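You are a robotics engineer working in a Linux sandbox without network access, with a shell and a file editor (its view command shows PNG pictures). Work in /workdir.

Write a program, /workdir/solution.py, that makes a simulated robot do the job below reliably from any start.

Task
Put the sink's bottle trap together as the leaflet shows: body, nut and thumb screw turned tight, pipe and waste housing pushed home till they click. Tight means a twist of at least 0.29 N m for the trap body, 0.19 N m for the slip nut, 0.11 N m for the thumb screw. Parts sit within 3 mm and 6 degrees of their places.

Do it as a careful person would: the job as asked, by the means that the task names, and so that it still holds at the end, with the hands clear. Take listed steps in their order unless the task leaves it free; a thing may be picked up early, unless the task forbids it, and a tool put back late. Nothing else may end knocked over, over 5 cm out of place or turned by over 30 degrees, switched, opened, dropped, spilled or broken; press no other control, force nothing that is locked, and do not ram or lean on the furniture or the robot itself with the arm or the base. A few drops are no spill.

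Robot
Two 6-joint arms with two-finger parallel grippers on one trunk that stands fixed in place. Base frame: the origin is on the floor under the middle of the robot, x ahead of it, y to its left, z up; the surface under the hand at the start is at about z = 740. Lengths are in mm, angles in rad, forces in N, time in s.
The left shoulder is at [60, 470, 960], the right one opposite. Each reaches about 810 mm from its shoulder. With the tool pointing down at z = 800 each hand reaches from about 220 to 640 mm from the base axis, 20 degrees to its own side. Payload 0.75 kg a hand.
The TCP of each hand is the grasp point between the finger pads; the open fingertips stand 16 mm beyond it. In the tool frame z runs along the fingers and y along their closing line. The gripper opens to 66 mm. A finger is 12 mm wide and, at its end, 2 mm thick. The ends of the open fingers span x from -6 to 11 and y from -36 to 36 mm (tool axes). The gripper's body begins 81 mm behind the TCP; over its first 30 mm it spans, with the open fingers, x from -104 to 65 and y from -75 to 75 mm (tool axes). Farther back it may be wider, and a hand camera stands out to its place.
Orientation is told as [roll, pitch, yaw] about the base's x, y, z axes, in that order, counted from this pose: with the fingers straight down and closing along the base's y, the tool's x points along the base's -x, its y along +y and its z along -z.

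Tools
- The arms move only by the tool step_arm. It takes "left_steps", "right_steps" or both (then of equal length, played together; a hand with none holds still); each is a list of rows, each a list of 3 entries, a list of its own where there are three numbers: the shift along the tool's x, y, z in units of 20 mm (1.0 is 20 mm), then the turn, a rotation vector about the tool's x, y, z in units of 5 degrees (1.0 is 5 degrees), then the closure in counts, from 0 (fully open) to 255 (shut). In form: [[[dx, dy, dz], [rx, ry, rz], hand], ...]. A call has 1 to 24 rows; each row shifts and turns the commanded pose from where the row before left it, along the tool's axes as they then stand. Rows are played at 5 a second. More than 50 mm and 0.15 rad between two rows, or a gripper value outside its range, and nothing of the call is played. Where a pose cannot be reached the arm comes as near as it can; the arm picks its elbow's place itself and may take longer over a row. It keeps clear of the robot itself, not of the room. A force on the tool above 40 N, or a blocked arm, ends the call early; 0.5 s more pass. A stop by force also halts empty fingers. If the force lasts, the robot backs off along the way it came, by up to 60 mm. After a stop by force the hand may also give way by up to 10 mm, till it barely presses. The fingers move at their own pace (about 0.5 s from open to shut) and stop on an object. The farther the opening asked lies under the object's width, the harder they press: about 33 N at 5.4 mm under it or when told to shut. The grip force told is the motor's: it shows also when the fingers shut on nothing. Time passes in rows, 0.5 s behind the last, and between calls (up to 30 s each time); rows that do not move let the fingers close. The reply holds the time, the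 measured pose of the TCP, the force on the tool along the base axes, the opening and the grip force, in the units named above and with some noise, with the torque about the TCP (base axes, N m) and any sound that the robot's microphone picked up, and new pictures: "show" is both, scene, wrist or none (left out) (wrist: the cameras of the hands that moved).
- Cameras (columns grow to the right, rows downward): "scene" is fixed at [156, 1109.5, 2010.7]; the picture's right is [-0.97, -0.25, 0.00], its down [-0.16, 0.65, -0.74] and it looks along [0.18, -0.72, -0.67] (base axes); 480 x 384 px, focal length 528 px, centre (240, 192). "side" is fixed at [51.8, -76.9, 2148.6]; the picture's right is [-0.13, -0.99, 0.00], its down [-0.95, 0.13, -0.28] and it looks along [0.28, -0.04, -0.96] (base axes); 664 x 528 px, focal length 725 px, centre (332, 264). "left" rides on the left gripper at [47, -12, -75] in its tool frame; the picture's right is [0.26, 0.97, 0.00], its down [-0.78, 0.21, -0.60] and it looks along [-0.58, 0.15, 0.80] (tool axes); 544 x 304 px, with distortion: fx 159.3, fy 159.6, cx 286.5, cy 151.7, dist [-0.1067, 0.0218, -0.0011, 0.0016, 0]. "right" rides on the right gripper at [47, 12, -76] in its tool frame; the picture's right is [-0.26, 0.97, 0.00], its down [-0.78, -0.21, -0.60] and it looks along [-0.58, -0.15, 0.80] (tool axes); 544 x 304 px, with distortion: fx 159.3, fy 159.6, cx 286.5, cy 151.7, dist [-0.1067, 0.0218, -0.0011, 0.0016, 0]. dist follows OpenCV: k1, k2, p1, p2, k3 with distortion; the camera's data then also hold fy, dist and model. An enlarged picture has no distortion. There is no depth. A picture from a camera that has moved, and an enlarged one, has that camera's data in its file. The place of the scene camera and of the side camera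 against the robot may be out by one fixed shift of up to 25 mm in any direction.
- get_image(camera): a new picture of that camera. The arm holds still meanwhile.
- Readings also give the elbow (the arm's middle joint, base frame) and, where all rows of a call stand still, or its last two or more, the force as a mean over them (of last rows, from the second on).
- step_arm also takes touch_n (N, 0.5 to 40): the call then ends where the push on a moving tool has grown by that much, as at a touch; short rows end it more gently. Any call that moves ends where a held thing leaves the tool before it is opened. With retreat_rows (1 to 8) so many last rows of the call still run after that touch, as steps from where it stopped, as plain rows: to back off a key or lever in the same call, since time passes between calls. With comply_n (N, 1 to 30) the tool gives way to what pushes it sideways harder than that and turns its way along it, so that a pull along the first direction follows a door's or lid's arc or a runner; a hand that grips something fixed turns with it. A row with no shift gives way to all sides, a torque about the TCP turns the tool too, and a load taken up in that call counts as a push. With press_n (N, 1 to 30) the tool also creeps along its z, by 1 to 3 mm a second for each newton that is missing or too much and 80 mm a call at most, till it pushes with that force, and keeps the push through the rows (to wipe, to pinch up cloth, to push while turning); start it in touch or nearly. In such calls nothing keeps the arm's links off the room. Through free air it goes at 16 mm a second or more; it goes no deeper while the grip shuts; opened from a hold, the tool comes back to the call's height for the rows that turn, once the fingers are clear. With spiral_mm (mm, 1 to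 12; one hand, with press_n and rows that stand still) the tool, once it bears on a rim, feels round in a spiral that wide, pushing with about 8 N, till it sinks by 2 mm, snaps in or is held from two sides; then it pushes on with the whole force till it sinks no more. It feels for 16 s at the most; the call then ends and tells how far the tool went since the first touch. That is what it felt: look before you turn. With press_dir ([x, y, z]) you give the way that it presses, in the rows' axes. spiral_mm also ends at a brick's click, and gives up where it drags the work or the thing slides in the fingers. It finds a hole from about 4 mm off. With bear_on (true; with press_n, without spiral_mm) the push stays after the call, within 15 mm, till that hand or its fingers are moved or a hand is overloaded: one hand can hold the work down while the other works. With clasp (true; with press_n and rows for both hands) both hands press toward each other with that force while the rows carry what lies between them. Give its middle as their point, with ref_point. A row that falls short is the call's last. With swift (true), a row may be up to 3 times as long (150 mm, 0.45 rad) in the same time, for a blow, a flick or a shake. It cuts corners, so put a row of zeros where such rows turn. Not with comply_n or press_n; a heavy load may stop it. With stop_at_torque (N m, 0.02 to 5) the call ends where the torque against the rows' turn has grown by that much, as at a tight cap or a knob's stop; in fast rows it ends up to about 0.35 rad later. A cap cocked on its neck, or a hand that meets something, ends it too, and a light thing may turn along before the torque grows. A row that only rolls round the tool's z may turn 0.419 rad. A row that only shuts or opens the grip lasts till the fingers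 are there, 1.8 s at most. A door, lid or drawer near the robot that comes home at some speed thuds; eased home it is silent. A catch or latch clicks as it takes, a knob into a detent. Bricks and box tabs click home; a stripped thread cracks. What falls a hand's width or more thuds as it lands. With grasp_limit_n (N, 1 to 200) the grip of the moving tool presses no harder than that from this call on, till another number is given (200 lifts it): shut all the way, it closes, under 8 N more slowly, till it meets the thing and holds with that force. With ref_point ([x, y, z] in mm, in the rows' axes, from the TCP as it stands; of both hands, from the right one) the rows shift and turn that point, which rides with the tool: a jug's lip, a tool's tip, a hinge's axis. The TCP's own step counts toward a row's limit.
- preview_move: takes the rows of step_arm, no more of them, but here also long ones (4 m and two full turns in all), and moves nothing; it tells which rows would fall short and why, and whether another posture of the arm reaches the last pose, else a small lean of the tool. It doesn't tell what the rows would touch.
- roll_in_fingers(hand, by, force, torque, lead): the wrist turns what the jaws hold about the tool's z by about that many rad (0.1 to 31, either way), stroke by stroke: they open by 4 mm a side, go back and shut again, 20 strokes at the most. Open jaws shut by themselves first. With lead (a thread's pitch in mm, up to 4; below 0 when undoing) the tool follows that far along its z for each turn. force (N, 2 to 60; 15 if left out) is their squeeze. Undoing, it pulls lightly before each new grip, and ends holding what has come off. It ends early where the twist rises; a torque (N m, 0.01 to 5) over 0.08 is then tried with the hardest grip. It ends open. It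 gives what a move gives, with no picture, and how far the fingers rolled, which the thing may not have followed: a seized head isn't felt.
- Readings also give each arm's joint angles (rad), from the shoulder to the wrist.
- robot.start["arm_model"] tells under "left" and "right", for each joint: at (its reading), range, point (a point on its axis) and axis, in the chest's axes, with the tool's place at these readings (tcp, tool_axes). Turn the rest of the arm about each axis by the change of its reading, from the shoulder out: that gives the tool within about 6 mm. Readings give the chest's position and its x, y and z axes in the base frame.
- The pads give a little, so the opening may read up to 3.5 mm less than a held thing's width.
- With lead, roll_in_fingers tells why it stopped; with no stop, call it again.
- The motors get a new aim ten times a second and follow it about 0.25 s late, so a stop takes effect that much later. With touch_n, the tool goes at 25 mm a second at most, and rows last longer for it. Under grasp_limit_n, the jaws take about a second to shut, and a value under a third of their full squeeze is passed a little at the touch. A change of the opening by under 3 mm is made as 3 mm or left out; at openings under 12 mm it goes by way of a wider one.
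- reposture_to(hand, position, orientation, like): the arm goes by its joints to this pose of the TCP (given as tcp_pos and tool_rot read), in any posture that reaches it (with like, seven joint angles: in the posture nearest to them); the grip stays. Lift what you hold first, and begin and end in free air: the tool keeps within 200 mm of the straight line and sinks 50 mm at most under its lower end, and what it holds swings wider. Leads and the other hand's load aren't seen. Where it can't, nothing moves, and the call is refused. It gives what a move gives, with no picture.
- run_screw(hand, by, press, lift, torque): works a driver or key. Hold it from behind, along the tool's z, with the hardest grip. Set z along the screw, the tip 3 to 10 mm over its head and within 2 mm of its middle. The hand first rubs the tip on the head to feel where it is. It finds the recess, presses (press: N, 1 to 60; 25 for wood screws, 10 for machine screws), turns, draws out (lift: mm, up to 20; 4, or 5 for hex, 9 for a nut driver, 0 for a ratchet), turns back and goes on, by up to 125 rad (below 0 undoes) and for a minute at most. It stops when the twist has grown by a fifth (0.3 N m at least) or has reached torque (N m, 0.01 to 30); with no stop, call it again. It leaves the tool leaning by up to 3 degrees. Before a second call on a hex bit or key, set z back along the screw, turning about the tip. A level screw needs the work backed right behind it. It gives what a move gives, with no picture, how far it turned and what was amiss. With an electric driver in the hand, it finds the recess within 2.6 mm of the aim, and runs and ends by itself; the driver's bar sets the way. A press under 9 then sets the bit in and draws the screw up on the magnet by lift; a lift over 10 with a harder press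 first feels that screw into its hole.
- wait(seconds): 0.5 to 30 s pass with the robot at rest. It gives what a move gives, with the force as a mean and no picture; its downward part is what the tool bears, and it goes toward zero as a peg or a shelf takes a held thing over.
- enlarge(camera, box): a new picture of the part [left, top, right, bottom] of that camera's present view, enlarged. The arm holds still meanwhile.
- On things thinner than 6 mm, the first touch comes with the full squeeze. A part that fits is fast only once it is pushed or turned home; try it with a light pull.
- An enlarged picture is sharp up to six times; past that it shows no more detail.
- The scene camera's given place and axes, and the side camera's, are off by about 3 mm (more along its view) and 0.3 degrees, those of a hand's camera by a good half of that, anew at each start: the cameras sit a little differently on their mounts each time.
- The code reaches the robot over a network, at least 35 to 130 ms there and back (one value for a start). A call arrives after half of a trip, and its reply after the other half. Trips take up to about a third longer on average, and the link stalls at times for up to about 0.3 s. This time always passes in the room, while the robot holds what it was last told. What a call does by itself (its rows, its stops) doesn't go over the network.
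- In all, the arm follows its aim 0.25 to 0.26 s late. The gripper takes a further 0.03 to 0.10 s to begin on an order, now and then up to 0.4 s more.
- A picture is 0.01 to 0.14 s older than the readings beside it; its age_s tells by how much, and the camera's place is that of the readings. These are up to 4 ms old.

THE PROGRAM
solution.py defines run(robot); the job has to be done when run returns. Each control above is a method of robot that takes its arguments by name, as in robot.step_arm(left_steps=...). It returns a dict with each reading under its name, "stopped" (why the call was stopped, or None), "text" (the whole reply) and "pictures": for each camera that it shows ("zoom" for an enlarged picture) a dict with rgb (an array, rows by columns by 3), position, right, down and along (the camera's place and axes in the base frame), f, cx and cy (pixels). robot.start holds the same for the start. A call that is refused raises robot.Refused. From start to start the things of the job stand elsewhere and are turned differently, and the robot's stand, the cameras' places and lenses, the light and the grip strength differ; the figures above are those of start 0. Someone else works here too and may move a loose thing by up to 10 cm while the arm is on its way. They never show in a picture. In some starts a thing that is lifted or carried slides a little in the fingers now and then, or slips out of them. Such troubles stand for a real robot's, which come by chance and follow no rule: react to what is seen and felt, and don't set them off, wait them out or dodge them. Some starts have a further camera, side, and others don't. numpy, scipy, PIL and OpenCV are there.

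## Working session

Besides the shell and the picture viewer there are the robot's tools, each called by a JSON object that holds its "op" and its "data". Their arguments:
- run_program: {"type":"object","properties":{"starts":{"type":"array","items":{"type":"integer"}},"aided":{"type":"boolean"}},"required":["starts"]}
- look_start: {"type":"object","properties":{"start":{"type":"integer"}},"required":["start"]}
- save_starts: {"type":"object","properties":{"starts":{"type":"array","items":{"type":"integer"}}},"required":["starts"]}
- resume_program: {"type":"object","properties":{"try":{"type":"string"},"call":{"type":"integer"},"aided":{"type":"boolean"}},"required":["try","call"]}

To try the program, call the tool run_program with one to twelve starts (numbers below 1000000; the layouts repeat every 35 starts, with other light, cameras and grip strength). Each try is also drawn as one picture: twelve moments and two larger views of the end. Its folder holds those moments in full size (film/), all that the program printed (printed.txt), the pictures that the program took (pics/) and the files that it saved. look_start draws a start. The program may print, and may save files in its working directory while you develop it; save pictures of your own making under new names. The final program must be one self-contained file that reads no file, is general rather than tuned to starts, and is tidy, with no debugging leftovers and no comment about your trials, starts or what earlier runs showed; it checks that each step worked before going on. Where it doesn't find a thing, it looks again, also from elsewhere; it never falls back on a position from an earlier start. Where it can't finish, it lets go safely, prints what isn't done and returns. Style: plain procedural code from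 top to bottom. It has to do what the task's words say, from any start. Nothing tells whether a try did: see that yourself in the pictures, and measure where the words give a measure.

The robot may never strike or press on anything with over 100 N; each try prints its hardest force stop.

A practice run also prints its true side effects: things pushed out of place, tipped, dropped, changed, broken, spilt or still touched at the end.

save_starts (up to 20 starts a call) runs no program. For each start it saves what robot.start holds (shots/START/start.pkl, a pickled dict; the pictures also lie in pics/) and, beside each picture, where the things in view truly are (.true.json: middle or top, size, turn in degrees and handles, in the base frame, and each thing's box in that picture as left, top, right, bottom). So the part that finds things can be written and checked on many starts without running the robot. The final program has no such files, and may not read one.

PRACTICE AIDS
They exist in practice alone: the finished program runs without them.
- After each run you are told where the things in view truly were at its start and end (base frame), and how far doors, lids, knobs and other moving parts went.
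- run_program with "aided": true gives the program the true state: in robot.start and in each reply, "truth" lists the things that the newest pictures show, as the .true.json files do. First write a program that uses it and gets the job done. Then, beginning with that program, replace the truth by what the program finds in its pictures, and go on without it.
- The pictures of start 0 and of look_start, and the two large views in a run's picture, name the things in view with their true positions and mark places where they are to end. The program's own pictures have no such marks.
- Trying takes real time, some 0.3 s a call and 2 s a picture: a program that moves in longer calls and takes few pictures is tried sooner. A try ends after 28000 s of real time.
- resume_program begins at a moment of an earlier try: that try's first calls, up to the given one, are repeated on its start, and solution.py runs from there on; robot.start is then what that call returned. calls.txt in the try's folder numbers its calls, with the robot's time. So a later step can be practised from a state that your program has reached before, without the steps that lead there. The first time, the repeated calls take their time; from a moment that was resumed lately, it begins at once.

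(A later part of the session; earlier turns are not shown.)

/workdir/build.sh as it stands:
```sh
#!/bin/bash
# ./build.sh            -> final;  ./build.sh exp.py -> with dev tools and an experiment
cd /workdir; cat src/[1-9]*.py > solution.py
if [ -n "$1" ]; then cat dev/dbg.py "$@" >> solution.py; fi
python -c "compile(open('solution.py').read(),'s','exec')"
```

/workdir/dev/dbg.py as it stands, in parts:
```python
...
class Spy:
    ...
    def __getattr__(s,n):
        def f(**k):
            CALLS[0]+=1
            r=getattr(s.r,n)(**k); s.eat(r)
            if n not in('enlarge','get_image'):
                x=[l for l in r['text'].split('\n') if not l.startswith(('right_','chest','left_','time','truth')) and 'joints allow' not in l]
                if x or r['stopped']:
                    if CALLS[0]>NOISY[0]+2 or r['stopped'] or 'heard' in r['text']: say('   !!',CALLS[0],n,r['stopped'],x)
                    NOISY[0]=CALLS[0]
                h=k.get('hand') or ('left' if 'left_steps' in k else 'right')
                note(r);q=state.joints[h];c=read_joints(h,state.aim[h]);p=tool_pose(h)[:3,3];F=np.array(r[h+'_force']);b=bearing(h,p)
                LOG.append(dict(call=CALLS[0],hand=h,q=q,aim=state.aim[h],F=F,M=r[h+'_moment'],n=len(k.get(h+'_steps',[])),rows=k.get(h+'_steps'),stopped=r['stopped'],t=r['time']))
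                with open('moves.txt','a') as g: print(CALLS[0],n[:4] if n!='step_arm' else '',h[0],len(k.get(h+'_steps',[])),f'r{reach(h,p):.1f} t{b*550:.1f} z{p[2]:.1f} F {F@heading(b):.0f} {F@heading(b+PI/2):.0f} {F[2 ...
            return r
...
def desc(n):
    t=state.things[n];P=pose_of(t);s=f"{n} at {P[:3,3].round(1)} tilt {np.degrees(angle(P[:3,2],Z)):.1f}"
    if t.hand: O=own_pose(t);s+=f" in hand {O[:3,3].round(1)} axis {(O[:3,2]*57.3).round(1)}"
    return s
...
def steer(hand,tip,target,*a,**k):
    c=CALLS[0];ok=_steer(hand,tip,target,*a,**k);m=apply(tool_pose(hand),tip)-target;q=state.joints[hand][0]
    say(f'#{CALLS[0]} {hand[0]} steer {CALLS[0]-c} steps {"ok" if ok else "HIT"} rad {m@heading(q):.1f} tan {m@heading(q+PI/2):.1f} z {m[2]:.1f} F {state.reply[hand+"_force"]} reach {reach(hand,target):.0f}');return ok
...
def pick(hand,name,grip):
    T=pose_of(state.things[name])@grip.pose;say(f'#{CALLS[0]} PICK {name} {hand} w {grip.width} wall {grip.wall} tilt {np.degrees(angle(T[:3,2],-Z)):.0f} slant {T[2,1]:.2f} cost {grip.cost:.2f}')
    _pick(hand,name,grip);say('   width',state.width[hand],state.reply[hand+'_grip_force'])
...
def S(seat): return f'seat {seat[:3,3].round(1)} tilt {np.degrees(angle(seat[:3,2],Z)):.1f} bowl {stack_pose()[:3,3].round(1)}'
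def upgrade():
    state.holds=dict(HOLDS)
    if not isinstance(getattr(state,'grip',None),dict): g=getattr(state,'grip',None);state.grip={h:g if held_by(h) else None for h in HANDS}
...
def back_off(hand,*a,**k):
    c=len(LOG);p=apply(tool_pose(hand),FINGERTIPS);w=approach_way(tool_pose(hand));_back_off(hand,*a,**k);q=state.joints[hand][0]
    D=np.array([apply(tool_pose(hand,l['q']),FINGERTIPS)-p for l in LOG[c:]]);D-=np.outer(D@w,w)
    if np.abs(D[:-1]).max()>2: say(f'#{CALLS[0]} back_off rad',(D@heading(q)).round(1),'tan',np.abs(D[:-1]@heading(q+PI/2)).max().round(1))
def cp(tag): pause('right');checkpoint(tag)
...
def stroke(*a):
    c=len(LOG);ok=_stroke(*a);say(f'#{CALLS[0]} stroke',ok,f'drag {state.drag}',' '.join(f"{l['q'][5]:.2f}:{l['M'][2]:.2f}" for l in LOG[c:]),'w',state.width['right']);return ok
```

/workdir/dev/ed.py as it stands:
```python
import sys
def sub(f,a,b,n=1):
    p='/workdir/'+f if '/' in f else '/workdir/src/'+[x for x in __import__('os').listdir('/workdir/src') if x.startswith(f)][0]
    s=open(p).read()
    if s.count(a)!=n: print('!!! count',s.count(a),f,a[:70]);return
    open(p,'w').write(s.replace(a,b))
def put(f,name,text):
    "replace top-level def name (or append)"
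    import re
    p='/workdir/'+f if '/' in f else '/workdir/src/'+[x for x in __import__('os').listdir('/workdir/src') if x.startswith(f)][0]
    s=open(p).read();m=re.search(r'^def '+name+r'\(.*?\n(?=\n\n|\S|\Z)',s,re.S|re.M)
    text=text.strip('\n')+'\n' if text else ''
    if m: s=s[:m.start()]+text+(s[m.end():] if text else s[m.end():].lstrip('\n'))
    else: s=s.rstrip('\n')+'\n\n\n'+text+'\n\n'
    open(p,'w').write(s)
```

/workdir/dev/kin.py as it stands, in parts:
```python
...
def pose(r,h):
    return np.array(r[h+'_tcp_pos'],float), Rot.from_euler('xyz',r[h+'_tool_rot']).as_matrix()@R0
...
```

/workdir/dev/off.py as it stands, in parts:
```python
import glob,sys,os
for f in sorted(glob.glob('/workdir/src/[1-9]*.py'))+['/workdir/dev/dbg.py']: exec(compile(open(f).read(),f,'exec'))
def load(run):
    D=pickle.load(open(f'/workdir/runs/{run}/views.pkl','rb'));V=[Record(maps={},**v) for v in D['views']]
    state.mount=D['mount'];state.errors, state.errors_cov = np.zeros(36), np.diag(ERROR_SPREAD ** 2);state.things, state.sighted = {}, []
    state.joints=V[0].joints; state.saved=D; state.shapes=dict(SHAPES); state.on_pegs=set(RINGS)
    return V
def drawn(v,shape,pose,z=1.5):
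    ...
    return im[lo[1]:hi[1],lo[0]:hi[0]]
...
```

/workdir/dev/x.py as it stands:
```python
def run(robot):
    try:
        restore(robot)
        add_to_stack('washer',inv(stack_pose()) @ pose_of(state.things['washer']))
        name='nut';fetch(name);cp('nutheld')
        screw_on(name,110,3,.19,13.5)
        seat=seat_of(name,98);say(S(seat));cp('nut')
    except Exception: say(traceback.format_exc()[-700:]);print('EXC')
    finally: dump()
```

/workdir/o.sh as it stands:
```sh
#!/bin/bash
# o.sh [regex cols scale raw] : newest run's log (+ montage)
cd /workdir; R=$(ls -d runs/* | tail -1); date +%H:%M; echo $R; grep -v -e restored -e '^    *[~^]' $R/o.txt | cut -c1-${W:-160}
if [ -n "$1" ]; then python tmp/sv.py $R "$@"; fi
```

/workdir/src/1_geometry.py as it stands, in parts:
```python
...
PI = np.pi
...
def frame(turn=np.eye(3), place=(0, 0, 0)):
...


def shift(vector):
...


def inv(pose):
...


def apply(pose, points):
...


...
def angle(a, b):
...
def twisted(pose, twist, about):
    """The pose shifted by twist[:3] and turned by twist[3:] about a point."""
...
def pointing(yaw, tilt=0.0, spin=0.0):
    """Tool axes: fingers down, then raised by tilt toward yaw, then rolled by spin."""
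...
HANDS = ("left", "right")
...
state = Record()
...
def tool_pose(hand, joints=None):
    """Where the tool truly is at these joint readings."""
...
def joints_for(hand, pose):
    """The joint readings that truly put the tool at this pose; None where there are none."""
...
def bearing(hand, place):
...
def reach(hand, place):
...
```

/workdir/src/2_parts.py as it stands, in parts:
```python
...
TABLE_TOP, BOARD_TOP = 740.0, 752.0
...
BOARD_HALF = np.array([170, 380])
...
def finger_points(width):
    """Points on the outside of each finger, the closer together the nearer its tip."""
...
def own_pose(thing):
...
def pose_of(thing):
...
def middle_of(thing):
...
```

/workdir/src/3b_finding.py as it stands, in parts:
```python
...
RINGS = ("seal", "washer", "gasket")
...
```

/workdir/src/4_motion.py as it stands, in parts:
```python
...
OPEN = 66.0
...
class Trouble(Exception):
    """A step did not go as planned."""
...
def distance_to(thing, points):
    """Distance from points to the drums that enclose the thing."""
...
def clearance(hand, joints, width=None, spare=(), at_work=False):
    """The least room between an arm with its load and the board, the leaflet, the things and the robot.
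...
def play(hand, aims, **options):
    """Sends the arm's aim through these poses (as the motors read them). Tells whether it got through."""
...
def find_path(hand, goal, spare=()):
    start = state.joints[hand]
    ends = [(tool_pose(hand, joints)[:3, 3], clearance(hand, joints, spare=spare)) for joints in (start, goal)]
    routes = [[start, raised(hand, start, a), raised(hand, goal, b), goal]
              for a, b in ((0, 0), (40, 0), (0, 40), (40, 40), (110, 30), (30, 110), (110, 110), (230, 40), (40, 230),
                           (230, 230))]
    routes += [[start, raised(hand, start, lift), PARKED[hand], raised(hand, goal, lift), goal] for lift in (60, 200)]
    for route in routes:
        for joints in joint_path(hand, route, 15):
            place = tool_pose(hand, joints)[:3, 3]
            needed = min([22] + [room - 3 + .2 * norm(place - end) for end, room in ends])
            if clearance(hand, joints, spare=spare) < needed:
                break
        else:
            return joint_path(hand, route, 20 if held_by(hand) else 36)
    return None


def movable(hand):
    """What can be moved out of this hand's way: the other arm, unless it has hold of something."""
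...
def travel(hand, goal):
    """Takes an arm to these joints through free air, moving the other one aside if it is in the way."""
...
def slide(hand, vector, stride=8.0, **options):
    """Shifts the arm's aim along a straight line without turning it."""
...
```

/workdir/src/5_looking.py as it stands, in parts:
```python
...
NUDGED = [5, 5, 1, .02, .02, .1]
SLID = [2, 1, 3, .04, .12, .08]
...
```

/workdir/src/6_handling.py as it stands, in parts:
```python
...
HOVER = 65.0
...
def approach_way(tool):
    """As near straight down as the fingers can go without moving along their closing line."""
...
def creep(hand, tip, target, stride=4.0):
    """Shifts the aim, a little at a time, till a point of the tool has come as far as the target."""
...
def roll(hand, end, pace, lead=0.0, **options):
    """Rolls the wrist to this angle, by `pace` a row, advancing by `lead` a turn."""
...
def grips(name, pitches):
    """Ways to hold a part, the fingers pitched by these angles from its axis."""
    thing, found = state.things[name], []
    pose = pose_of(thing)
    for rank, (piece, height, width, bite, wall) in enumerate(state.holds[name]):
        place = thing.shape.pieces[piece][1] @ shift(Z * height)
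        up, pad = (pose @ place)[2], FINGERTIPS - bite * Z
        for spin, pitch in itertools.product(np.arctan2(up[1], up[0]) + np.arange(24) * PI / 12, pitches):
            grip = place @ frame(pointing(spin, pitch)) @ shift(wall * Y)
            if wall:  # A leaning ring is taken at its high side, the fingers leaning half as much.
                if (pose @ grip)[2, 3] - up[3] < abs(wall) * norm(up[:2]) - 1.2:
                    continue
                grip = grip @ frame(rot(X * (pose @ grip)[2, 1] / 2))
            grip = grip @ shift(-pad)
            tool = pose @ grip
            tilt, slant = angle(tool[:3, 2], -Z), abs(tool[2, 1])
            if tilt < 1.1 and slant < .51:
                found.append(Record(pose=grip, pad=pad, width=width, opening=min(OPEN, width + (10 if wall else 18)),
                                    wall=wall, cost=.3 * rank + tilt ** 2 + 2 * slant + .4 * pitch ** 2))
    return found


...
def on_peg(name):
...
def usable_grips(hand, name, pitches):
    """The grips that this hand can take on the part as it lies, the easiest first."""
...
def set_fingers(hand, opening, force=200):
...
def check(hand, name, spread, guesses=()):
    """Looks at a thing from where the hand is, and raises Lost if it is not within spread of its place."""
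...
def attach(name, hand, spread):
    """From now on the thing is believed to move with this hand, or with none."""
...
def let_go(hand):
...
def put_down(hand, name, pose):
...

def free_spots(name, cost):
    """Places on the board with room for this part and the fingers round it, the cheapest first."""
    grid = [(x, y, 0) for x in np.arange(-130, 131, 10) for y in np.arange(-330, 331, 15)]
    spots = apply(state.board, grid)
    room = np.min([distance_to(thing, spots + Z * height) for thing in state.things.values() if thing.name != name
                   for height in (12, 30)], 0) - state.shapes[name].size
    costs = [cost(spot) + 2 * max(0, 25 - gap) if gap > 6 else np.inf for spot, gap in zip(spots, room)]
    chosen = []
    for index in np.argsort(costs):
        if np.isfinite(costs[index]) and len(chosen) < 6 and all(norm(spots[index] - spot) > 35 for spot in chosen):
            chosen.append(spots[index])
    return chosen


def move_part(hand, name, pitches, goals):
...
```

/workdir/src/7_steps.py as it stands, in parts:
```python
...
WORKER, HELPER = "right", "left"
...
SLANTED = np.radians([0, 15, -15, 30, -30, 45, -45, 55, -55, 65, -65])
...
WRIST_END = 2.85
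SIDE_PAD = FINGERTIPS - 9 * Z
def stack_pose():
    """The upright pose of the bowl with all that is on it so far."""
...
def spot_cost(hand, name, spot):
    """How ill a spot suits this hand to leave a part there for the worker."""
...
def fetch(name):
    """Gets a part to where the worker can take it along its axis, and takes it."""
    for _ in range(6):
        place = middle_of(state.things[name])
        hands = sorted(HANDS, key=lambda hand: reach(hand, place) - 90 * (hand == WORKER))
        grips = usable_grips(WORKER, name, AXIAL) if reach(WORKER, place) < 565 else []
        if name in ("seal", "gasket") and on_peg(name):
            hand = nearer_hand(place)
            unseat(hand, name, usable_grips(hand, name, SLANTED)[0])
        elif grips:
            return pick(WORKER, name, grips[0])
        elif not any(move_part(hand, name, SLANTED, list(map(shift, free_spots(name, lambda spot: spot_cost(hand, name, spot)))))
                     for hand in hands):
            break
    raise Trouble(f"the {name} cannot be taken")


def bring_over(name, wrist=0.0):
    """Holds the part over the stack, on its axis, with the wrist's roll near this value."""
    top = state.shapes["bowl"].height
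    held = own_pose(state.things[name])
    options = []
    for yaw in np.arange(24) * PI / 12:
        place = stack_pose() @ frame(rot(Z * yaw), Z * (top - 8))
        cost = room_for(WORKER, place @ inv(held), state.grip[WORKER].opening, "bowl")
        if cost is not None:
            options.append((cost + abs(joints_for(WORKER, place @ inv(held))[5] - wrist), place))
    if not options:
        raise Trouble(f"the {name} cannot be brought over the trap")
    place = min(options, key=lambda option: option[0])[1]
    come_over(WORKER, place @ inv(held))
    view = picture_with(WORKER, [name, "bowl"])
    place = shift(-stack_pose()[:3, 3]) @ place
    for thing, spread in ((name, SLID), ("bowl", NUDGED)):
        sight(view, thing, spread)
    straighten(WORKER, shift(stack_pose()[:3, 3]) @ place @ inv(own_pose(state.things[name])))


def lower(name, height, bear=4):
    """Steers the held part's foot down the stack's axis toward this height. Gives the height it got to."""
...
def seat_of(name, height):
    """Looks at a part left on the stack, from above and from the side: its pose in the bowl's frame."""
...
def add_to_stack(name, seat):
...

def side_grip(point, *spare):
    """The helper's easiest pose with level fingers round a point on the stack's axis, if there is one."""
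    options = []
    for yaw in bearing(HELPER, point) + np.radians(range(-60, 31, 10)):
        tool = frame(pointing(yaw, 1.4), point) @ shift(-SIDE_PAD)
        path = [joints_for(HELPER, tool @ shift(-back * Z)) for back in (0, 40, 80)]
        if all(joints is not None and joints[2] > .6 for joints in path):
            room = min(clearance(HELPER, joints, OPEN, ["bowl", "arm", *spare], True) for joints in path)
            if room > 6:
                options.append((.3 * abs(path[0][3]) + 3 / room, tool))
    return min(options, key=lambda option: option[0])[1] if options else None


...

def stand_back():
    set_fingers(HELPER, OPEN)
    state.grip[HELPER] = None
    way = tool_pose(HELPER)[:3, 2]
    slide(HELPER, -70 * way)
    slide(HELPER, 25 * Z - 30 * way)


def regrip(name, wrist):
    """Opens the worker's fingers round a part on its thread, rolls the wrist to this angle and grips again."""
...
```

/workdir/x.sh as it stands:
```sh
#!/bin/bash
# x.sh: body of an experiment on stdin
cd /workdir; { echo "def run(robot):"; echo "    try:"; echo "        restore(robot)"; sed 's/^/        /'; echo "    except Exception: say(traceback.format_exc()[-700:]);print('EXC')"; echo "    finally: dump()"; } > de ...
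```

```bash
cd /workdir; W=150 ./o.sh . 5 0.5
```

```text
12:03
runs/062_start0
Traceback (most recent call last):
  File "solution.py", line 1802, in run
    name='nut';fetch(name);cp('nutheld')
  File "solution.py", line 1501, in fetch
    raise Trouble(f"the {name} cannot be taken")
<run_path>.Trouble: the nut cannot be taken
Traceback (most recent call last):
  File "/workdir/tmp/sv.py", line 13, in <module>
    mont(ims,'/workdir/tmp/m1.png',int(sys.argv[3]),float(sys.argv[4]))
    ~~~~^^^^^^^^^^^^^^^^^^^^^^^^^^^^^^^^^^^^^^^^^^^^^^^^^^^^^^^^^^^^^^^
  File "/workdir/tmp/mont.py", line 6, in mont
    w=max(i.width for i in ims);h=max(i.height for i in ims)
ValueError: max() iterable argument is empty
```

View /workdir/tmp/m1.png

```text
The path /workdir/tmp/m1.png does not exist. Please provide a valid path.
```

```bash
cd /workdir; cat >> dev/off.py <<'E'
def say(*a): print(*a)
def loadcp(run,tag):
    d,c,T=pickle.load(open(glob.glob(f'/workdir/runs/{run}*/cp_{tag}.pkl')[0],'rb'));vars(state).update(d);upgrade()
E
cat > tmp/g1.py <<'E'
exec(open('/workdir/dev/off.py').read())
loadcp('061','w3');add_to_stack('washer',inv(stack_pose()) @ pose_of(state.things['washer']))
name='nut';print(desc(name),state.leaflet_x,state.leaflet_y)
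G=usable_grips('left',name,SLANTED);print([(round(np.degrees(angle(g.pose[:3,2],-Z))),round(g.cost,2)) for g in G[:30]],len(G))
print([(p,round(reach('left',p)),round(reach('right',p))) for p in free_spots(name,lambda s:spot_cost('left',name,s))])
E
export OMP_NUM_THREADS=1; timeout 300 python tmp/g1.py
```

```text
nut at [561.2 163.1 751.9] tilt 0.0 643.985210398946 -228.46081008076013
[(0, np.float64(0.13)), (0, np.float64(0.13)), (0, np.float64(0.13)), (0, np.float64(0.15)), (0, np.float64(0.16)), (0, np.float64(0.16)), (0, np.float64(0.17)), (0, np.float64(0.17)), (0, np.float64(0.18)), (0, np.float64(0.18)), (0, np.float64(0.19)), (0, np.float64(0.19)), (0, np.float64(0.2)), (0, np.float64(0.22)), (0, np.float64(0.23)), (0, np.float64(0.25)), (0, np.float64(0.26)), (0, np.float64(0.28)), (0, np.float64(0.3)), (0, np.float64(0.32)), (0, np.float64(0.34)), (0, np.float64(0.36))] 22
[(array([ 324.02, -133.13,  752.  ]), 658, 428), (array([ 374.06, -118.26,  752.  ]), 667, 472), (array([324.14, -88.13, 752.  ]), 617, 464), (array([ 414.06, -118.36,  752.  ]), 687, 499), (array([ 343.95, -163.18,  752.  ]), 694, 418), (array([394.14, -88.31, 752.  ]), 651, 507)]
```

```bash
cd /workdir/dev; python - <<'E'
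from ed import *
put('6_','room_for','''
def strain(hand, tool):
    """How awkward a pose is for an arm: stretched, with a straight wrist or with its roll near the end."""
    joints = joints_for(hand, tool)
    if joints is None or joints[4] < .45 or joints[2] < .5 or abs(joints[5]) > 2.9:
        return np.inf
    return 1.5 * max(0, 1.15 - joints[2]) + .1 / joints[4] + .03 * joints[5] ** 2


def room_for(hand, tool, opening, *names):
    """How easily the tool can come down to this pose at a part: a cost, infinite if it cannot."""
    path = [shift(-height * approach_way(tool)) @ tool for height in (0, HOVER / 2, HOVER + 5)]
    if max(strain(hand, pose) for pose in path) == np.inf:
        return np.inf
    spare = [*names, names[0] + " peg", *movable(hand)]
    room = min(clearance(hand, joints_for(hand, pose), opening, spare, True) for pose in path)
    return 2 / room + strain(hand, tool) if room > 2.5 else np.inf
''')
put('6_','usable_grips','''
def ground_under(points):
    on_board = (np.abs(apply(inv(state.board), points)[:, :2]) < BOARD_HALF + 4).all(1)
    return np.where(on_board, BOARD_TOP, TABLE_TOP)


def usable_grips(hand, name, pitches):
    """The grips that this hand can take on the part as it lies, the easiest first."""
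    thing, usable = state.things[name], []
    for grip in grips(name, pitches):
        tool = pose_of(thing) @ grip.pose
        # A peg fills its ring, and has ribs along the board's diagonals.
        if on_peg(name) and np.abs(tool[:3, 1] @ state.board[:3, :2]).max() < .96:
            continue
        if name in RINGS and on_peg(name) == bool(grip.wall) or strain(hand, tool) == np.inf:
            continue
        fingers = apply(tool, np.vstack(finger_points(grip.width + 2) + finger_points(grip.opening)))
        lift = max(0, (ground_under(fingers) - fingers[:, 2]).max() + (-1.5 if grip.wall else 1.5))
        if lift < 1.5 + grip.bite / 3 and (grip.wall or distance_to(thing, fingers + lift * Z).min() > 0):
            grip.pose, grip.pad = grip.pose @ shift(lift * tool[2, :3]), grip.pad - lift * tool[2, :3]
            grip.cost += room_for(hand, pose_of(thing) @ grip.pose, grip.opening, name)
            usable.append(grip)
    return sorted((grip for grip in usable if grip.cost < np.inf), key=lambda grip: grip.cost)
''')
sub('6_','''                                    wall=wall, cost''','''                                    bite=bite, wall=wall, cost''')
put('6_','move_part','''
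def plan_move(hand, name, pitches, goals):
    """The cheapest way for a hand to take a part to one of these (pose, cost), turned about the vertical as suits it."""
    options = []
    for grip in usable_grips(hand, name, pitches)[:200]:
        if sum(angle(option.grip.pose[:3, 2] * Z + X, grip.pose[:3, 2] * Z + X) < .01 for option in options) > 400:
            continue
        for (goal, cost), yaw in itertools.product(goals, np.arange(12) * PI / 6):
            pose = twisted(goal, np.r_[0, 0, 0, Z * yaw], apply(goal, state.shapes[name].middle))
            tool = pose @ grip.pose
            if abs(tool[2, 1]) < .51:
                options.append(Record(hand=hand, grip=grip, pose=pose,
                                      cost=grip.cost + cost + strain(hand, tool) + .6 * angle(tool[:3, 2], -Z) ** 2))
    options = sorted((option for option in options if option.cost < np.inf), key=lambda option: option.cost)
    return next((option for option in options[:1500]
                 if room_for(hand, option.pose @ option.grip.pose, option.grip.opening, name) < np.inf), None)


def move_part(name, pitches, goals):
    """Takes a part to one of these (pose, cost) with the hand that suits. Tells whether there is a way."""
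    plans = [plan for plan in (plan_move(hand, name, pitches, goals) for hand in HANDS) if plan]
    if plans:
        plan = min(plans, key=lambda plan: plan.cost)
        pick(plan.hand, name, plan.grip)
        put_down(plan.hand, name, plan.pose)
    return bool(plans)
''')
put('6_','free_spots','''
def free_spots(name, cost):
    """Places on the board with room for this part and the fingers round it: (pose, cost), the cheapest first."""
    grid = [(x, y, 0) for x in np.arange(-130, 131, 10) for y in np.arange(-330, 331, 15)]
    spots = apply(state.board, grid)
    room = np.min([distance_to(thing, spots + Z * height) for thing in state.things.values() if thing.name != name
                   for height in (12, 30)], 0) - state.shapes[name].size
    costs = [cost(spot) + .02 * max(0, 25 - gap) if gap > 6 else np.inf for spot, gap in zip(spots, room)]
    chosen = []
    for index in np.argsort(costs):
        if costs[index] < np.inf and len(chosen) < 14 and all(norm(spots[index] - spots[other]) > 45 for other in chosen):
            chosen.append(index)
    return [(shift(spots[index]), costs[index]) for index in chosen]
''')
E
grep -n "room_for" /workdir/src/*.py; cat /workdir/shots/12/000_scene.true.json 2>/dev/null | head -c 900; ls /workdir/shots/12 /workdir/shots/12/pics
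```

```text
/workdir/src/6_handling.py:164:def room_for(hand, tool, opening, *names):
/workdir/src/6_handling.py:198:            grip.cost += room_for(hand, pose_of(thing) @ grip.pose, grip.opening, name)
/workdir/src/6_handling.py:328:                 if room_for(hand, option.pose @ option.grip.pose, option.grip.opening, name) < np.inf), None)
/workdir/src/7_steps.py:54:        cost = room_for(WORKER, place @ inv(held), state.grip[WORKER].opening, "bowl")
/workdir/src/7_steps.py:95:    come_over(WORKER, min(tools, key=lambda tool: room_for(WORKER, tool, opening, name, "bowl") or np.inf))
/workdir/shots/12:
pics
start.pkl

/workdir/shots/12/pics:
000_left.json
000_left.png
000_left.true.json
000_right.json
000_right.png
000_right.true.json
000_scene.json
000_scene.png
000_scene.true.json
000_side.json
000_side.png
000_side.true.json
```

```bash
cd /workdir/dev; python - <<'E'
from ed import *
put('6_','plan_move','''
def plan_move(hand, name, pitches, goals):
    """The cheapest way for a hand to take a part to one of these (pose, cost), turned about the vertical as suits it."""
    kinds = {(grip.width, *np.round(grip.pose[2, :3], 1)): grip for grip in usable_grips(hand, name, pitches)[::-1]}
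    options = []
    for grip, (goal, cost), yaw in itertools.product(kinds.values(), goals, np.arange(12) * PI / 6):
        pose = twisted(goal, np.r_[0, 0, 0, Z * yaw], apply(goal, state.shapes[name].middle))
        tool = pose @ grip.pose
        cost += grip.cost + strain(hand, tool) + .6 * angle(tool[:3, 2], -Z) ** 2
        if cost < np.inf and abs(tool[2, 1]) < .51:
            options.append(Record(hand=hand, grip=grip, pose=pose, cost=cost))
    return next((option for option in sorted(options, key=lambda option: option.cost)
                 if room_for(hand, option.pose @ option.grip.pose, option.grip.opening, name) < np.inf), None)
''')
put('7_','spot_cost','''
def spot_cost(name, spot):
    """How ill a spot suits for leaving a part there for the worker."""
    near_stack = max(0, 125 - norm((spot - stack_pose()[:3, 3])[:2]))
    awkward = max(0, reach(WORKER, spot) - 490, 330 - reach(WORKER, spot))
    return (awkward / 70) ** 2 + near_stack / 50 + norm(spot - middle_of(state.things[name])) / 1000
''')
sub('7_','''        hands = sorted(HANDS, key=lambda hand: reach(hand, place) - 90 * (hand == WORKER))
''','')
sub('7_','''        elif not any(move_part(hand, name, SLANTED, list(map(shift, free_spots(name, lambda spot: spot_cost(hand, name, spot)))))
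                     for hand in hands):''','''        elif not move_part(name, SLANTED, free_spots(name, lambda spot: spot_cost(name, spot))):''')
sub('7_','if cost is not None:','if cost < np.inf:')
sub('7_','name, "bowl") or np.inf','name, "bowl")')
E
cd ..; ./build.sh dev/x.py
```

```text
(no output)
```

{"op": "resume_program", "data": {"try": "061_start0", "call": 646}}

```text
start 0: the program ran to its end; ended at 1163 s after 212 calls; force stops 0; side effects: none; picture: runs/063_start0/film.png
truly, at the start (base frame, mm): trap bowl middle [441.0, -137.0, 773.0], turned -108.0 degrees; bowl seal middle [396.0, -16.0, 763.0], turned -90.0 degrees; pipe washer middle [396.0, 74.0, 765.0], turned -90.0 degrees; waste gasket middle [397.0, -276.0, 764.0], turned -90.0 degrees; waste strainer middle [350.0, -445.0, 758.0], turned -138.0 degrees; trap body middle [540.0, -26.0, 777.0], turned 26.0 degrees; slip nut middle [563.0, 165.0, 761.0], turned 123.0 degrees; inlet pipe middle [547.0, -156.0, 770.0], turned 149.0 degrees; waste housing middle [552.0, -381.0, 771.0], turned 104.0 degrees; thumb screw middle [532.0, -473.0, 764.0], turned -20.0 degrees; trap board middle [456.0, -146.0, 754.0], turned -90.0 degrees
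truly, at the end (base frame, mm): trap bowl middle [317.0, -9.0, 773.0], turned -92.0 degrees; bowl seal middle [317.0, -8.0, 783.0], turned -6.0 degrees; pipe washer middle [317.0, -10.0, 864.0], turned 87.0 degrees; waste gasket middle [392.0, -283.0, 764.0], turned -89.0 degrees; trap body middle [305.0, -8.0, 824.0], turned 173.0 degrees; slip nut middle [317.0, -9.0, 861.0], turned -20.0 degrees; inlet pipe middle [541.0, -161.0, 770.0], turned 150.0 degrees; waste housing middle [549.0, -385.0, 771.0], turned 105.0 degrees; thumb screw middle [532.0, -472.0, 764.0], turned -19.0 degrees; trap board middle [450.0, -152.0, 754.0], turned -89.0 degrees; trap leaflet middle [819.0, 33.0, 873.0], turned -102.0 degrees
EXC
```

```bash
cd /workdir; W=150 ./o.sh . 5 0.5 2>&1 | tail -50
```

```text
#680 l sight ok s0.83 h0.85 x0 s0.83 h0.85 x0 nut at [ 354.  -131.3  784.6] tilt 0.5 in hand [ 7.7 -0.7 18.2] axis [-28.2   0.3 -49.9]
#692 l steer 11 steps HIT rad 4.1 tan -0.9 z 2.1 F [-4.3, 9.8, 6.8] reach 671
#701 back_off rad [-0.  -1.3 -3.3 -2.9 -0.7  0.4  1.1] tan 1.6
#702 l sight ok s0.84 h1.00 x2 s0.84 h1.00 x1 nut at [ 355.9 -137.2  752.6] tilt 0.2
#702 PICK nut right w 55 wall 0 tilt 0 slant -0.00 cost 0.17
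#708 r sight ok s0.84 h1.00 x6 s0.84 h1.00 x0 nut at [ 355.8 -137.6  751.9] tilt 0.1
#715 r steer 7 steps ok rad 0.0 tan 0.4 z 0.2 F [0.4, 0.1, 3.3] reach 445
#716 r sight ok s0.83 h1.00 x1 s0.83 h1.00 x0 nut at [ 355.7 -137.6  751.8] tilt 0.1
#723 r steer 7 steps ok rad -0.3 tan 0.1 z -0.1 F [0.2, 1.9, 2.1] reach 445
#732 back_off rad [-1.4 -1.9 -2.8 -3.6 -0.9 -0.3  2.6] tan 0.4
#733 r sight ok s0.81 h0.84 x1 s0.81 h0.84 x1 nut at [ 357.5 -136.2  816.5] tilt 0.8 in hand [ 0.5 -0.8 16.9] axis [  0.7  -0.8 -57.3]
   width 53.5 30.2
== checkpoint nutheld call 734 t 943.2
#739 r sight ok s0.79 h0.84 x0 s0.79 h0.84 x0 nut at [318.3  -8.5 892.7] tilt 0.3 in hand [ 0.6 -0.8 16.8] axis [  0.6  -0.8 -57.3]
#739 r sight ok s0.79 h0.65 x3 s0.79 h0.65 x2 bowl at [319.7  -5.1 753.1] tilt 0.1
#751 r steer 10 steps HIT rad 1.8 tan -0.2 z 2.3 F [0.0, -0.4, 7.2] reach 533
#763 back_off rad [-2.3 -2.7 -0.5 -1.5  0.5 -1.3 -3.2 -0.3  1.1] tan 0.4
#767 l sight FAIL s0.61 h0.96 x10 s0.61 h0.96 x10 bowl at [319.9  -3.7 803.8] tilt 0.5 in hand [ -6.9  -2.5 115.4] axis [  2.8   0.3 -57.2]
#768 l sight ok s0.63 h0.93 x11 s0.63 h0.93 x11 bowl at [324.1  14.5 798.2] tilt 7.2 in hand [ 11.5  -3.  121.8] axis [ -4.9   0.8 -57.1]
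#771 l sight ok s0.64 h0.94 x1 s0.64 h0.94 x0 bowl at [324.   14.7 798.8] tilt 7.0 in hand [ 11.5  -3.3 121.8] axis [ -4.6   1.1 -57.1]
#783 r sight ok s0.80 h0.88 x4 s0.77 h0.88 x3 nut at [323.    0.8 906.9] tilt 6.4
#783 r steer 0 steps ok rad 0.0 tan -0.2 z -0.8 F [3.6, 6.4, -1.2] reach 538
#789 stroke False drag 0.02 -1.19:0.16 0.48:0.15 2.15:0.11 2.64:0.18 w 53.0
#792 r sight ok s0.80 h0.89 x3 s0.79 h0.89 x2 nut at [320.7   3.7 905.3] tilt 4.5
#796 r steer 4 steps ok rad 1.2 tan -0.1 z -0.3 F [4.9, 9.3, 1.2] reach 540
#802 stroke False drag 0.08 -1.17:0.11 0.48:0.16 2.16:0.15 2.64:0.14 w 53.0
#805 r sight ok s0.79 h0.89 x2 s0.79 h0.90 x1 nut at [320.1   6.3 902.7] tilt 3.3
#812 r steer 7 steps ok rad -2.2 tan -0.4 z -2.4 F [4.3, 9.4, 2.4] reach 542
#818 stroke False drag 0.06 -1.19:0.13 0.48:0.16 2.15:0.14 2.64:0.12 w 53.5
#821 r sight ok s0.75 h0.84 x2 s0.69 h0.83 x2 nut at [319.    5.2 898.7] tilt 3.9
#821 r steer 0 steps ok rad -3.8 tan -1.9 z 0.2 F [-1.5, -2.8, -0.6] reach 541
   !! 825 step_arm stopped in row 13 (right hand): the torque grew by the amount asked; the commanded pose is now the measured one ['stopped in row 13
#826 stroke True drag 0.08 -1.19:0.14 -0.36:-0.29 -0.35:0.37 w 53.2
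#829 r sight ok s0.72 h0.94 x3 s0.72 h0.94 x2 nut at [314.7  -0.  897.2] tilt 6.1
#832 r steer 3 steps ok rad 2.7 tan 0.2 z -0.8 F [3.3, 7.7, 1.2] reach 533
#846 r steer 9 steps HIT rad 0.6 tan -0.4 z 8.4 F [0.6, 2.6, 5.9] reach 532
   !! 858 step_arm None ["left hand out of reach, approached as far as the arm can: row 13 (row 13: the arm can't take that pose from this posture; sh
Traceback (most recent call last):
  File "solution.py", line 1824, in run
    screw_on(name,110,3,.19,13.5)
  File "solution.py", line 1691, in screw_on
    finish(name, home, lift)
  File "solution.py", line 1704, in finish
    park(HELPER)
  File "solution.py", line 911, in park
    travel(hand, PARKED[hand])
  File "solution.py", line 906, in travel
    raise Trouble(f"the {hand} arm was stopped: {state.reply['stopped']}")
<run_path>.Trouble: the left arm was stopped: None
```

View /workdir/tmp/m1.png

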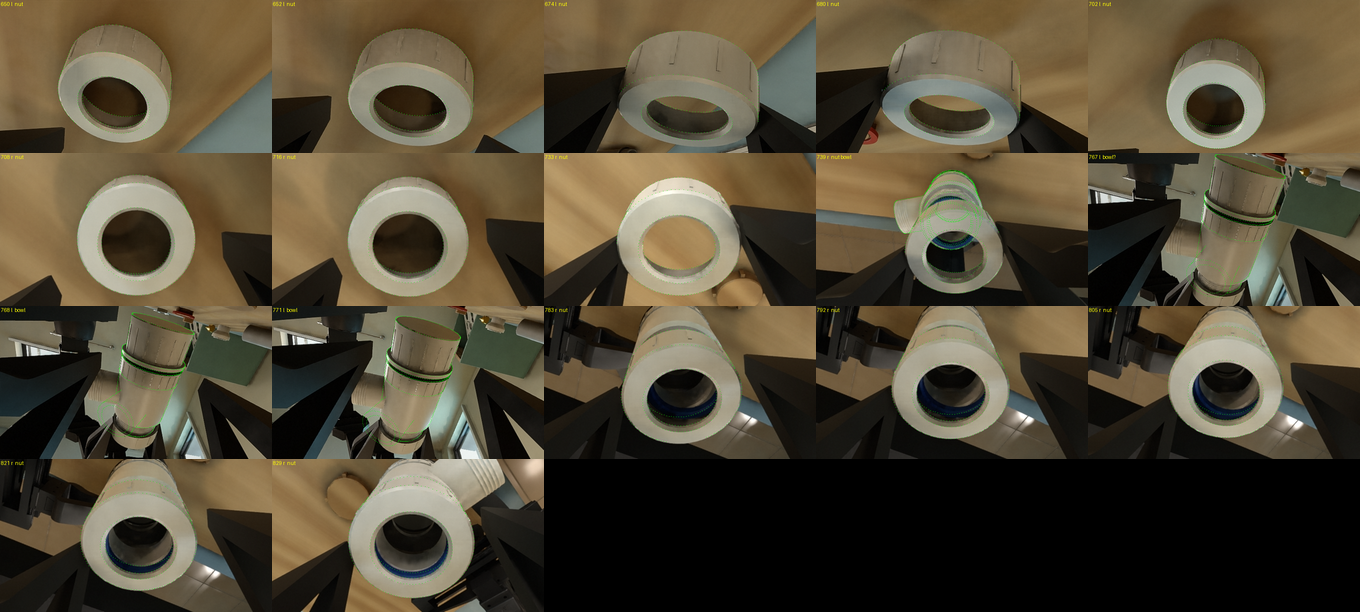

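```bash
cd /workdir; cd dev; python - <<'E'
from ed import *
sub('4_','''    for route in routes:
''','''    for route in map(np.array, routes):
        if min(start[4], goal[4]) < 0:  # The wrist passes through its straight pose only in the arm's own plane.
            route[1:-1, [3, 5]] = 0
''')
put('7_','side_grip','''
def side_grip(heights, lift=0.0):
    """The helper's easiest level grip round the stack at one of these heights, were the stack lifted by so much."""
    stack, options = state.things["bowl"], []
    spare = ["bowl", "arm"] + [thing.name for thing in state.things.values() if thing.hand]
    for height, turn, tilt in itertools.product(heights, np.radians(range(-60, 31, 10)), (1.3, 1.42)[lift > 0:]):
        point = apply(pose_of(stack), Z * height)
        tool = frame(pointing(bearing(HELPER, point) + turn, tilt), point) @ shift(-SIDE_PAD)
        way_in = [tool @ shift(-back * Z) for back in (0, 15, 30, 55, 80)]
        path = [joints_for(HELPER, shift(lift * Z) @ pose) for pose in way_in]
        if all(joints is not None and joints[2] > .6 for joints in path):
            gap = min(distance_to(stack, apply(pose, np.vstack(finger_points(OPEN)))).min() for pose in way_in)
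            room = min(clearance(HELPER, joints, OPEN, spare, True) for joints in path)
            if gap > 4 and room > 6:
                options.append(Record(tool=shift(lift * Z) @ tool, height=height, lift=lift, opening=OPEN,
                                      cost=.3 * abs(path[0][3]) + 5 / room + 3 / gap + height / 200))
    return min(options, key=lambda grip: grip.cost, default=None)
''')
put('7_','steady','''
def steady(grip):
    """The helper takes hold of the stack, so that it cannot turn."""
    way, state.opening[HELPER] = grip.tool[:3, 2], OPEN
    travel(HELPER, joints_for(HELPER, shift(25 * Z - 100 * way) @ grip.tool))
    slide(HELPER, 25 * way - 20 * Z)
    for short in (50, 0):
        check(HELPER, "bowl", SLID if grip.lift else NUDGED)
        creep(HELPER, SIDE_PAD, apply(pose_of(state.things["bowl"]), Z * grip.height) - short * way, 8)
    set_fingers(HELPER, 20, 3)
    set_fingers(HELPER, 20)
    state.grip[HELPER] = grip
    attach("bowl", None, [2, 2, 2, .02, .02, .05])
''')
put('7_','screw_on','''
def screw_on(name, seat, lead, torque, holds):
    grip = next(filter(None, (side_grip(holds, lift) for lift in (range(40, 121, 10) if name == "body" else [0]))), None)
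    if grip is None:
        raise Trouble("the other hand cannot get at the trap")
    home = stack_pose()
    if not grip.lift:
        steady(grip)
    bring_over(name, -2.6)
    lower(name, seat)
    roll(WORKER, WRIST_END, .14, press_n=8)
    play(WORKER, [state.aim[WORKER]] * 4, press_n=1)
    if grip.lift:
        attach("bowl", WORKER, SLID)
        back_off(WORKER, grip.lift + 2)
        steady(grip)
    for _ in range(12):
        regrip(name, -WRIST_END)
        if stroke(lead, torque):
            break
    else:
        raise Trouble(f"the {name} does not come tight")
    if grip.lift:
        set_back(name, apply(home, Z * seat), grip.tool[:3, 2])
    let_go(WORKER)
    back_off(WORKER)
    stand_back()
''')
put('7_','finish','''
def set_back(name, place, way):
    """Takes the stack from the helper and stands it on the board, its outlet pointing this way."""
    outlet = pose_of(state.things[name])[:3, 0]
    turn = np.arctan2(np.cross(way, outlet)[2], way @ outlet)
    regrip(name, -turn / 2)
    attach("bowl", WORKER, SLID)
    stand_back()
    roll(WORKER, turn / 2, .14)
    steer(WORKER, own_pose(state.things[name])[:3, 3], place - 3 * Z, bear=3)
''')
put('7_','stand_back','''
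def stand_back():
    if state.grip[HELPER]:
        way = tool_pose(HELPER)[:3, 2]
        set_fingers(HELPER, OPEN)
        state.grip[HELPER] = None
        slide(HELPER, -70 * way)
        slide(HELPER, 25 * Z - 30 * way)
''')
sub('dev/dbg.py',"say('   !!',CALLS[0],n,r['stopped'],x)","say('   !!',CALLS[0],*[l.replace('; the commanded pose is now the measured one','').replace(', approached as far as the arm can','') for l in x or [r['stopped']]])")
E
cd ..; ./x.sh <<'E'
name='nut';g=side_grip((48,54,60,66));say(g.height,g.tool[:3,2],g.cost)
screw_on(name,98,3,.19,(48,54,60,66))
seat=seat_of(name,98);say(S(seat));add_to_stack(name,seat);cp('nut')
name='pipe';fetch(name);bring_over(name);cp('pipeheld')
E
```

```text
(no output)
```

{"op": "resume_program", "data": {"try": "063_start0", "call": 734}}

```text
start 0: the program ran to its end; ended at 1054 s after 65 calls; force stops 0; side effects: none; picture: runs/064_start0/film.png
truly, at the start (base frame, mm): trap bowl middle [441.0, -137.0, 773.0], turned -108.0 degrees; bowl seal middle [396.0, -16.0, 763.0], turned -90.0 degrees; pipe washer middle [396.0, 74.0, 765.0], turned -90.0 degrees; waste gasket middle [397.0, -276.0, 764.0], turned -90.0 degrees; waste strainer middle [350.0, -445.0, 758.0], turned -138.0 degrees; trap body middle [540.0, -26.0, 777.0], turned 26.0 degrees; slip nut middle [563.0, 165.0, 761.0], turned 123.0 degrees; inlet pipe middle [547.0, -156.0, 770.0], turned 149.0 degrees; waste housing middle [552.0, -381.0, 771.0], turned 104.0 degrees; thumb screw middle [532.0, -473.0, 764.0], turned -20.0 degrees; trap board middle [456.0, -146.0, 754.0], turned -90.0 degrees
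truly, at the end (base frame, mm): trap bowl middle [323.0, -5.0, 773.0], turned -160.0 degrees; bowl seal middle [324.0, -5.0, 783.0], turned -74.0 degrees; pipe washer middle [321.0, -5.0, 866.0], turned 62.0 degrees; waste gasket middle [392.0, -283.0, 764.0], turned -89.0 degrees; waste strainer middle [348.0, -452.0, 758.0], turned -137.0 degrees; trap body middle [319.0, 6.0, 824.0], turned 108.0 degrees; slip nut middle [323.0, -5.0, 865.0], turned 1.0 degrees; inlet pipe middle [541.0, -161.0, 770.0], turned 150.0 degrees; waste housing middle [549.0, -385.0, 771.0], turned 105.0 degrees; thumb screw middle [533.0, -471.0, 764.0], turned -19.0 degrees; trap board middle [450.0, -152.0, 754.0], turned -89.0 degrees
EXC
```

```bash
cd /workdir; W=150 ./o.sh . 5 0.5 2>&1 | tail -70
```

```text
12:31
runs/064_start0
60 [ 0.14 -0.95 -0.27] 1.358906967479202
#738 l sight ok s0.77 h1.00 x3 s0.77 h1.00 x1 bowl at [319.7  -1.7 752.5] tilt 0.1
#742 l sight ok s0.76 h1.00 x0 s0.76 h1.00 x0 bowl at [319.7  -1.7 752.5] tilt 0.1
#756 r sight ok s0.81 h0.84 x0 s0.80 h0.84 x0 nut at [317.4  -3.1 887.5] tilt 0.3 in hand [ 0.6 -0.8 16.8] axis [  0.5  -0.7 -57.3]
#756 r sight ok s0.74 h0.61 x3 s0.74 h0.61 x1 bowl at [320.5  -5.7 753.6] tilt 0.2
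#764 r steer 6 steps HIT rad 1.0 tan -1.0 z 9.0 F [2.7, 3.8, 7.1] reach 533
#770 r sight ok s0.71 h0.87 x2 s0.72 h0.86 x1 nut at [321.1  -5.7 858.4] tilt 3.7
#770 r steer 0 steps ok rad -2.4 tan -0.3 z -9.3 F [0.7, 1.5, 1.1] reach 532
#776 stroke False drag 0.09 -1.19:0.11 0.48:0.41 2.16:0.12 2.64:0.15 w 53.5
#779 r sight ok s0.71 h0.86 x1 s0.71 h0.86 x1 nut at [319.6  -5.9 856.4] tilt 4.7
#779 r steer 0 steps ok rad -1.1 tan -1.1 z -9.1 F [1.5, 3.3, 0.8] reach 531
   !! 782 stopped in row 11 (right hand): the torque grew by the amount asked
#784 stroke True drag 0.06 -2.24:-0.11 -2.22:0.10 -2.19:0.39 w 53.8
#796 r sight ok s0.69 h0.62 x2 s0.69 h0.62 x2 bowl at [320.9  -6.4 753. ] tilt 0.0
#796 r sight ok s0.69 h0.95 x2 s0.69 h0.95 x1 nut at [321.5  -6.3 856.1] tilt 3.4
#798 r sight ok s0.75 h0.48 x14 s0.73 h0.45 x3 bowl at [321.1  -6.1 754.4] tilt 0.2
#798 r sight ok s0.78 h0.92 x5 s0.78 h0.91 x1 nut at [321.   -6.2 855.2] tilt 1.9
seat [  0.1   0.1 100.7] tilt 1.9 bowl [321.1  -6.1 754.4]
== checkpoint nut call 799 t 1053.5
Traceback (most recent call last):
  File "solution.py", line 1836, in run
    name='pipe';fetch(name);bring_over(name);cp('pipeheld')
  File "solution.py", line 1524, in fetch
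    raise Trouble(f"the {name} cannot be taken")
<run_path>.Trouble: the pipe cannot be taken
```

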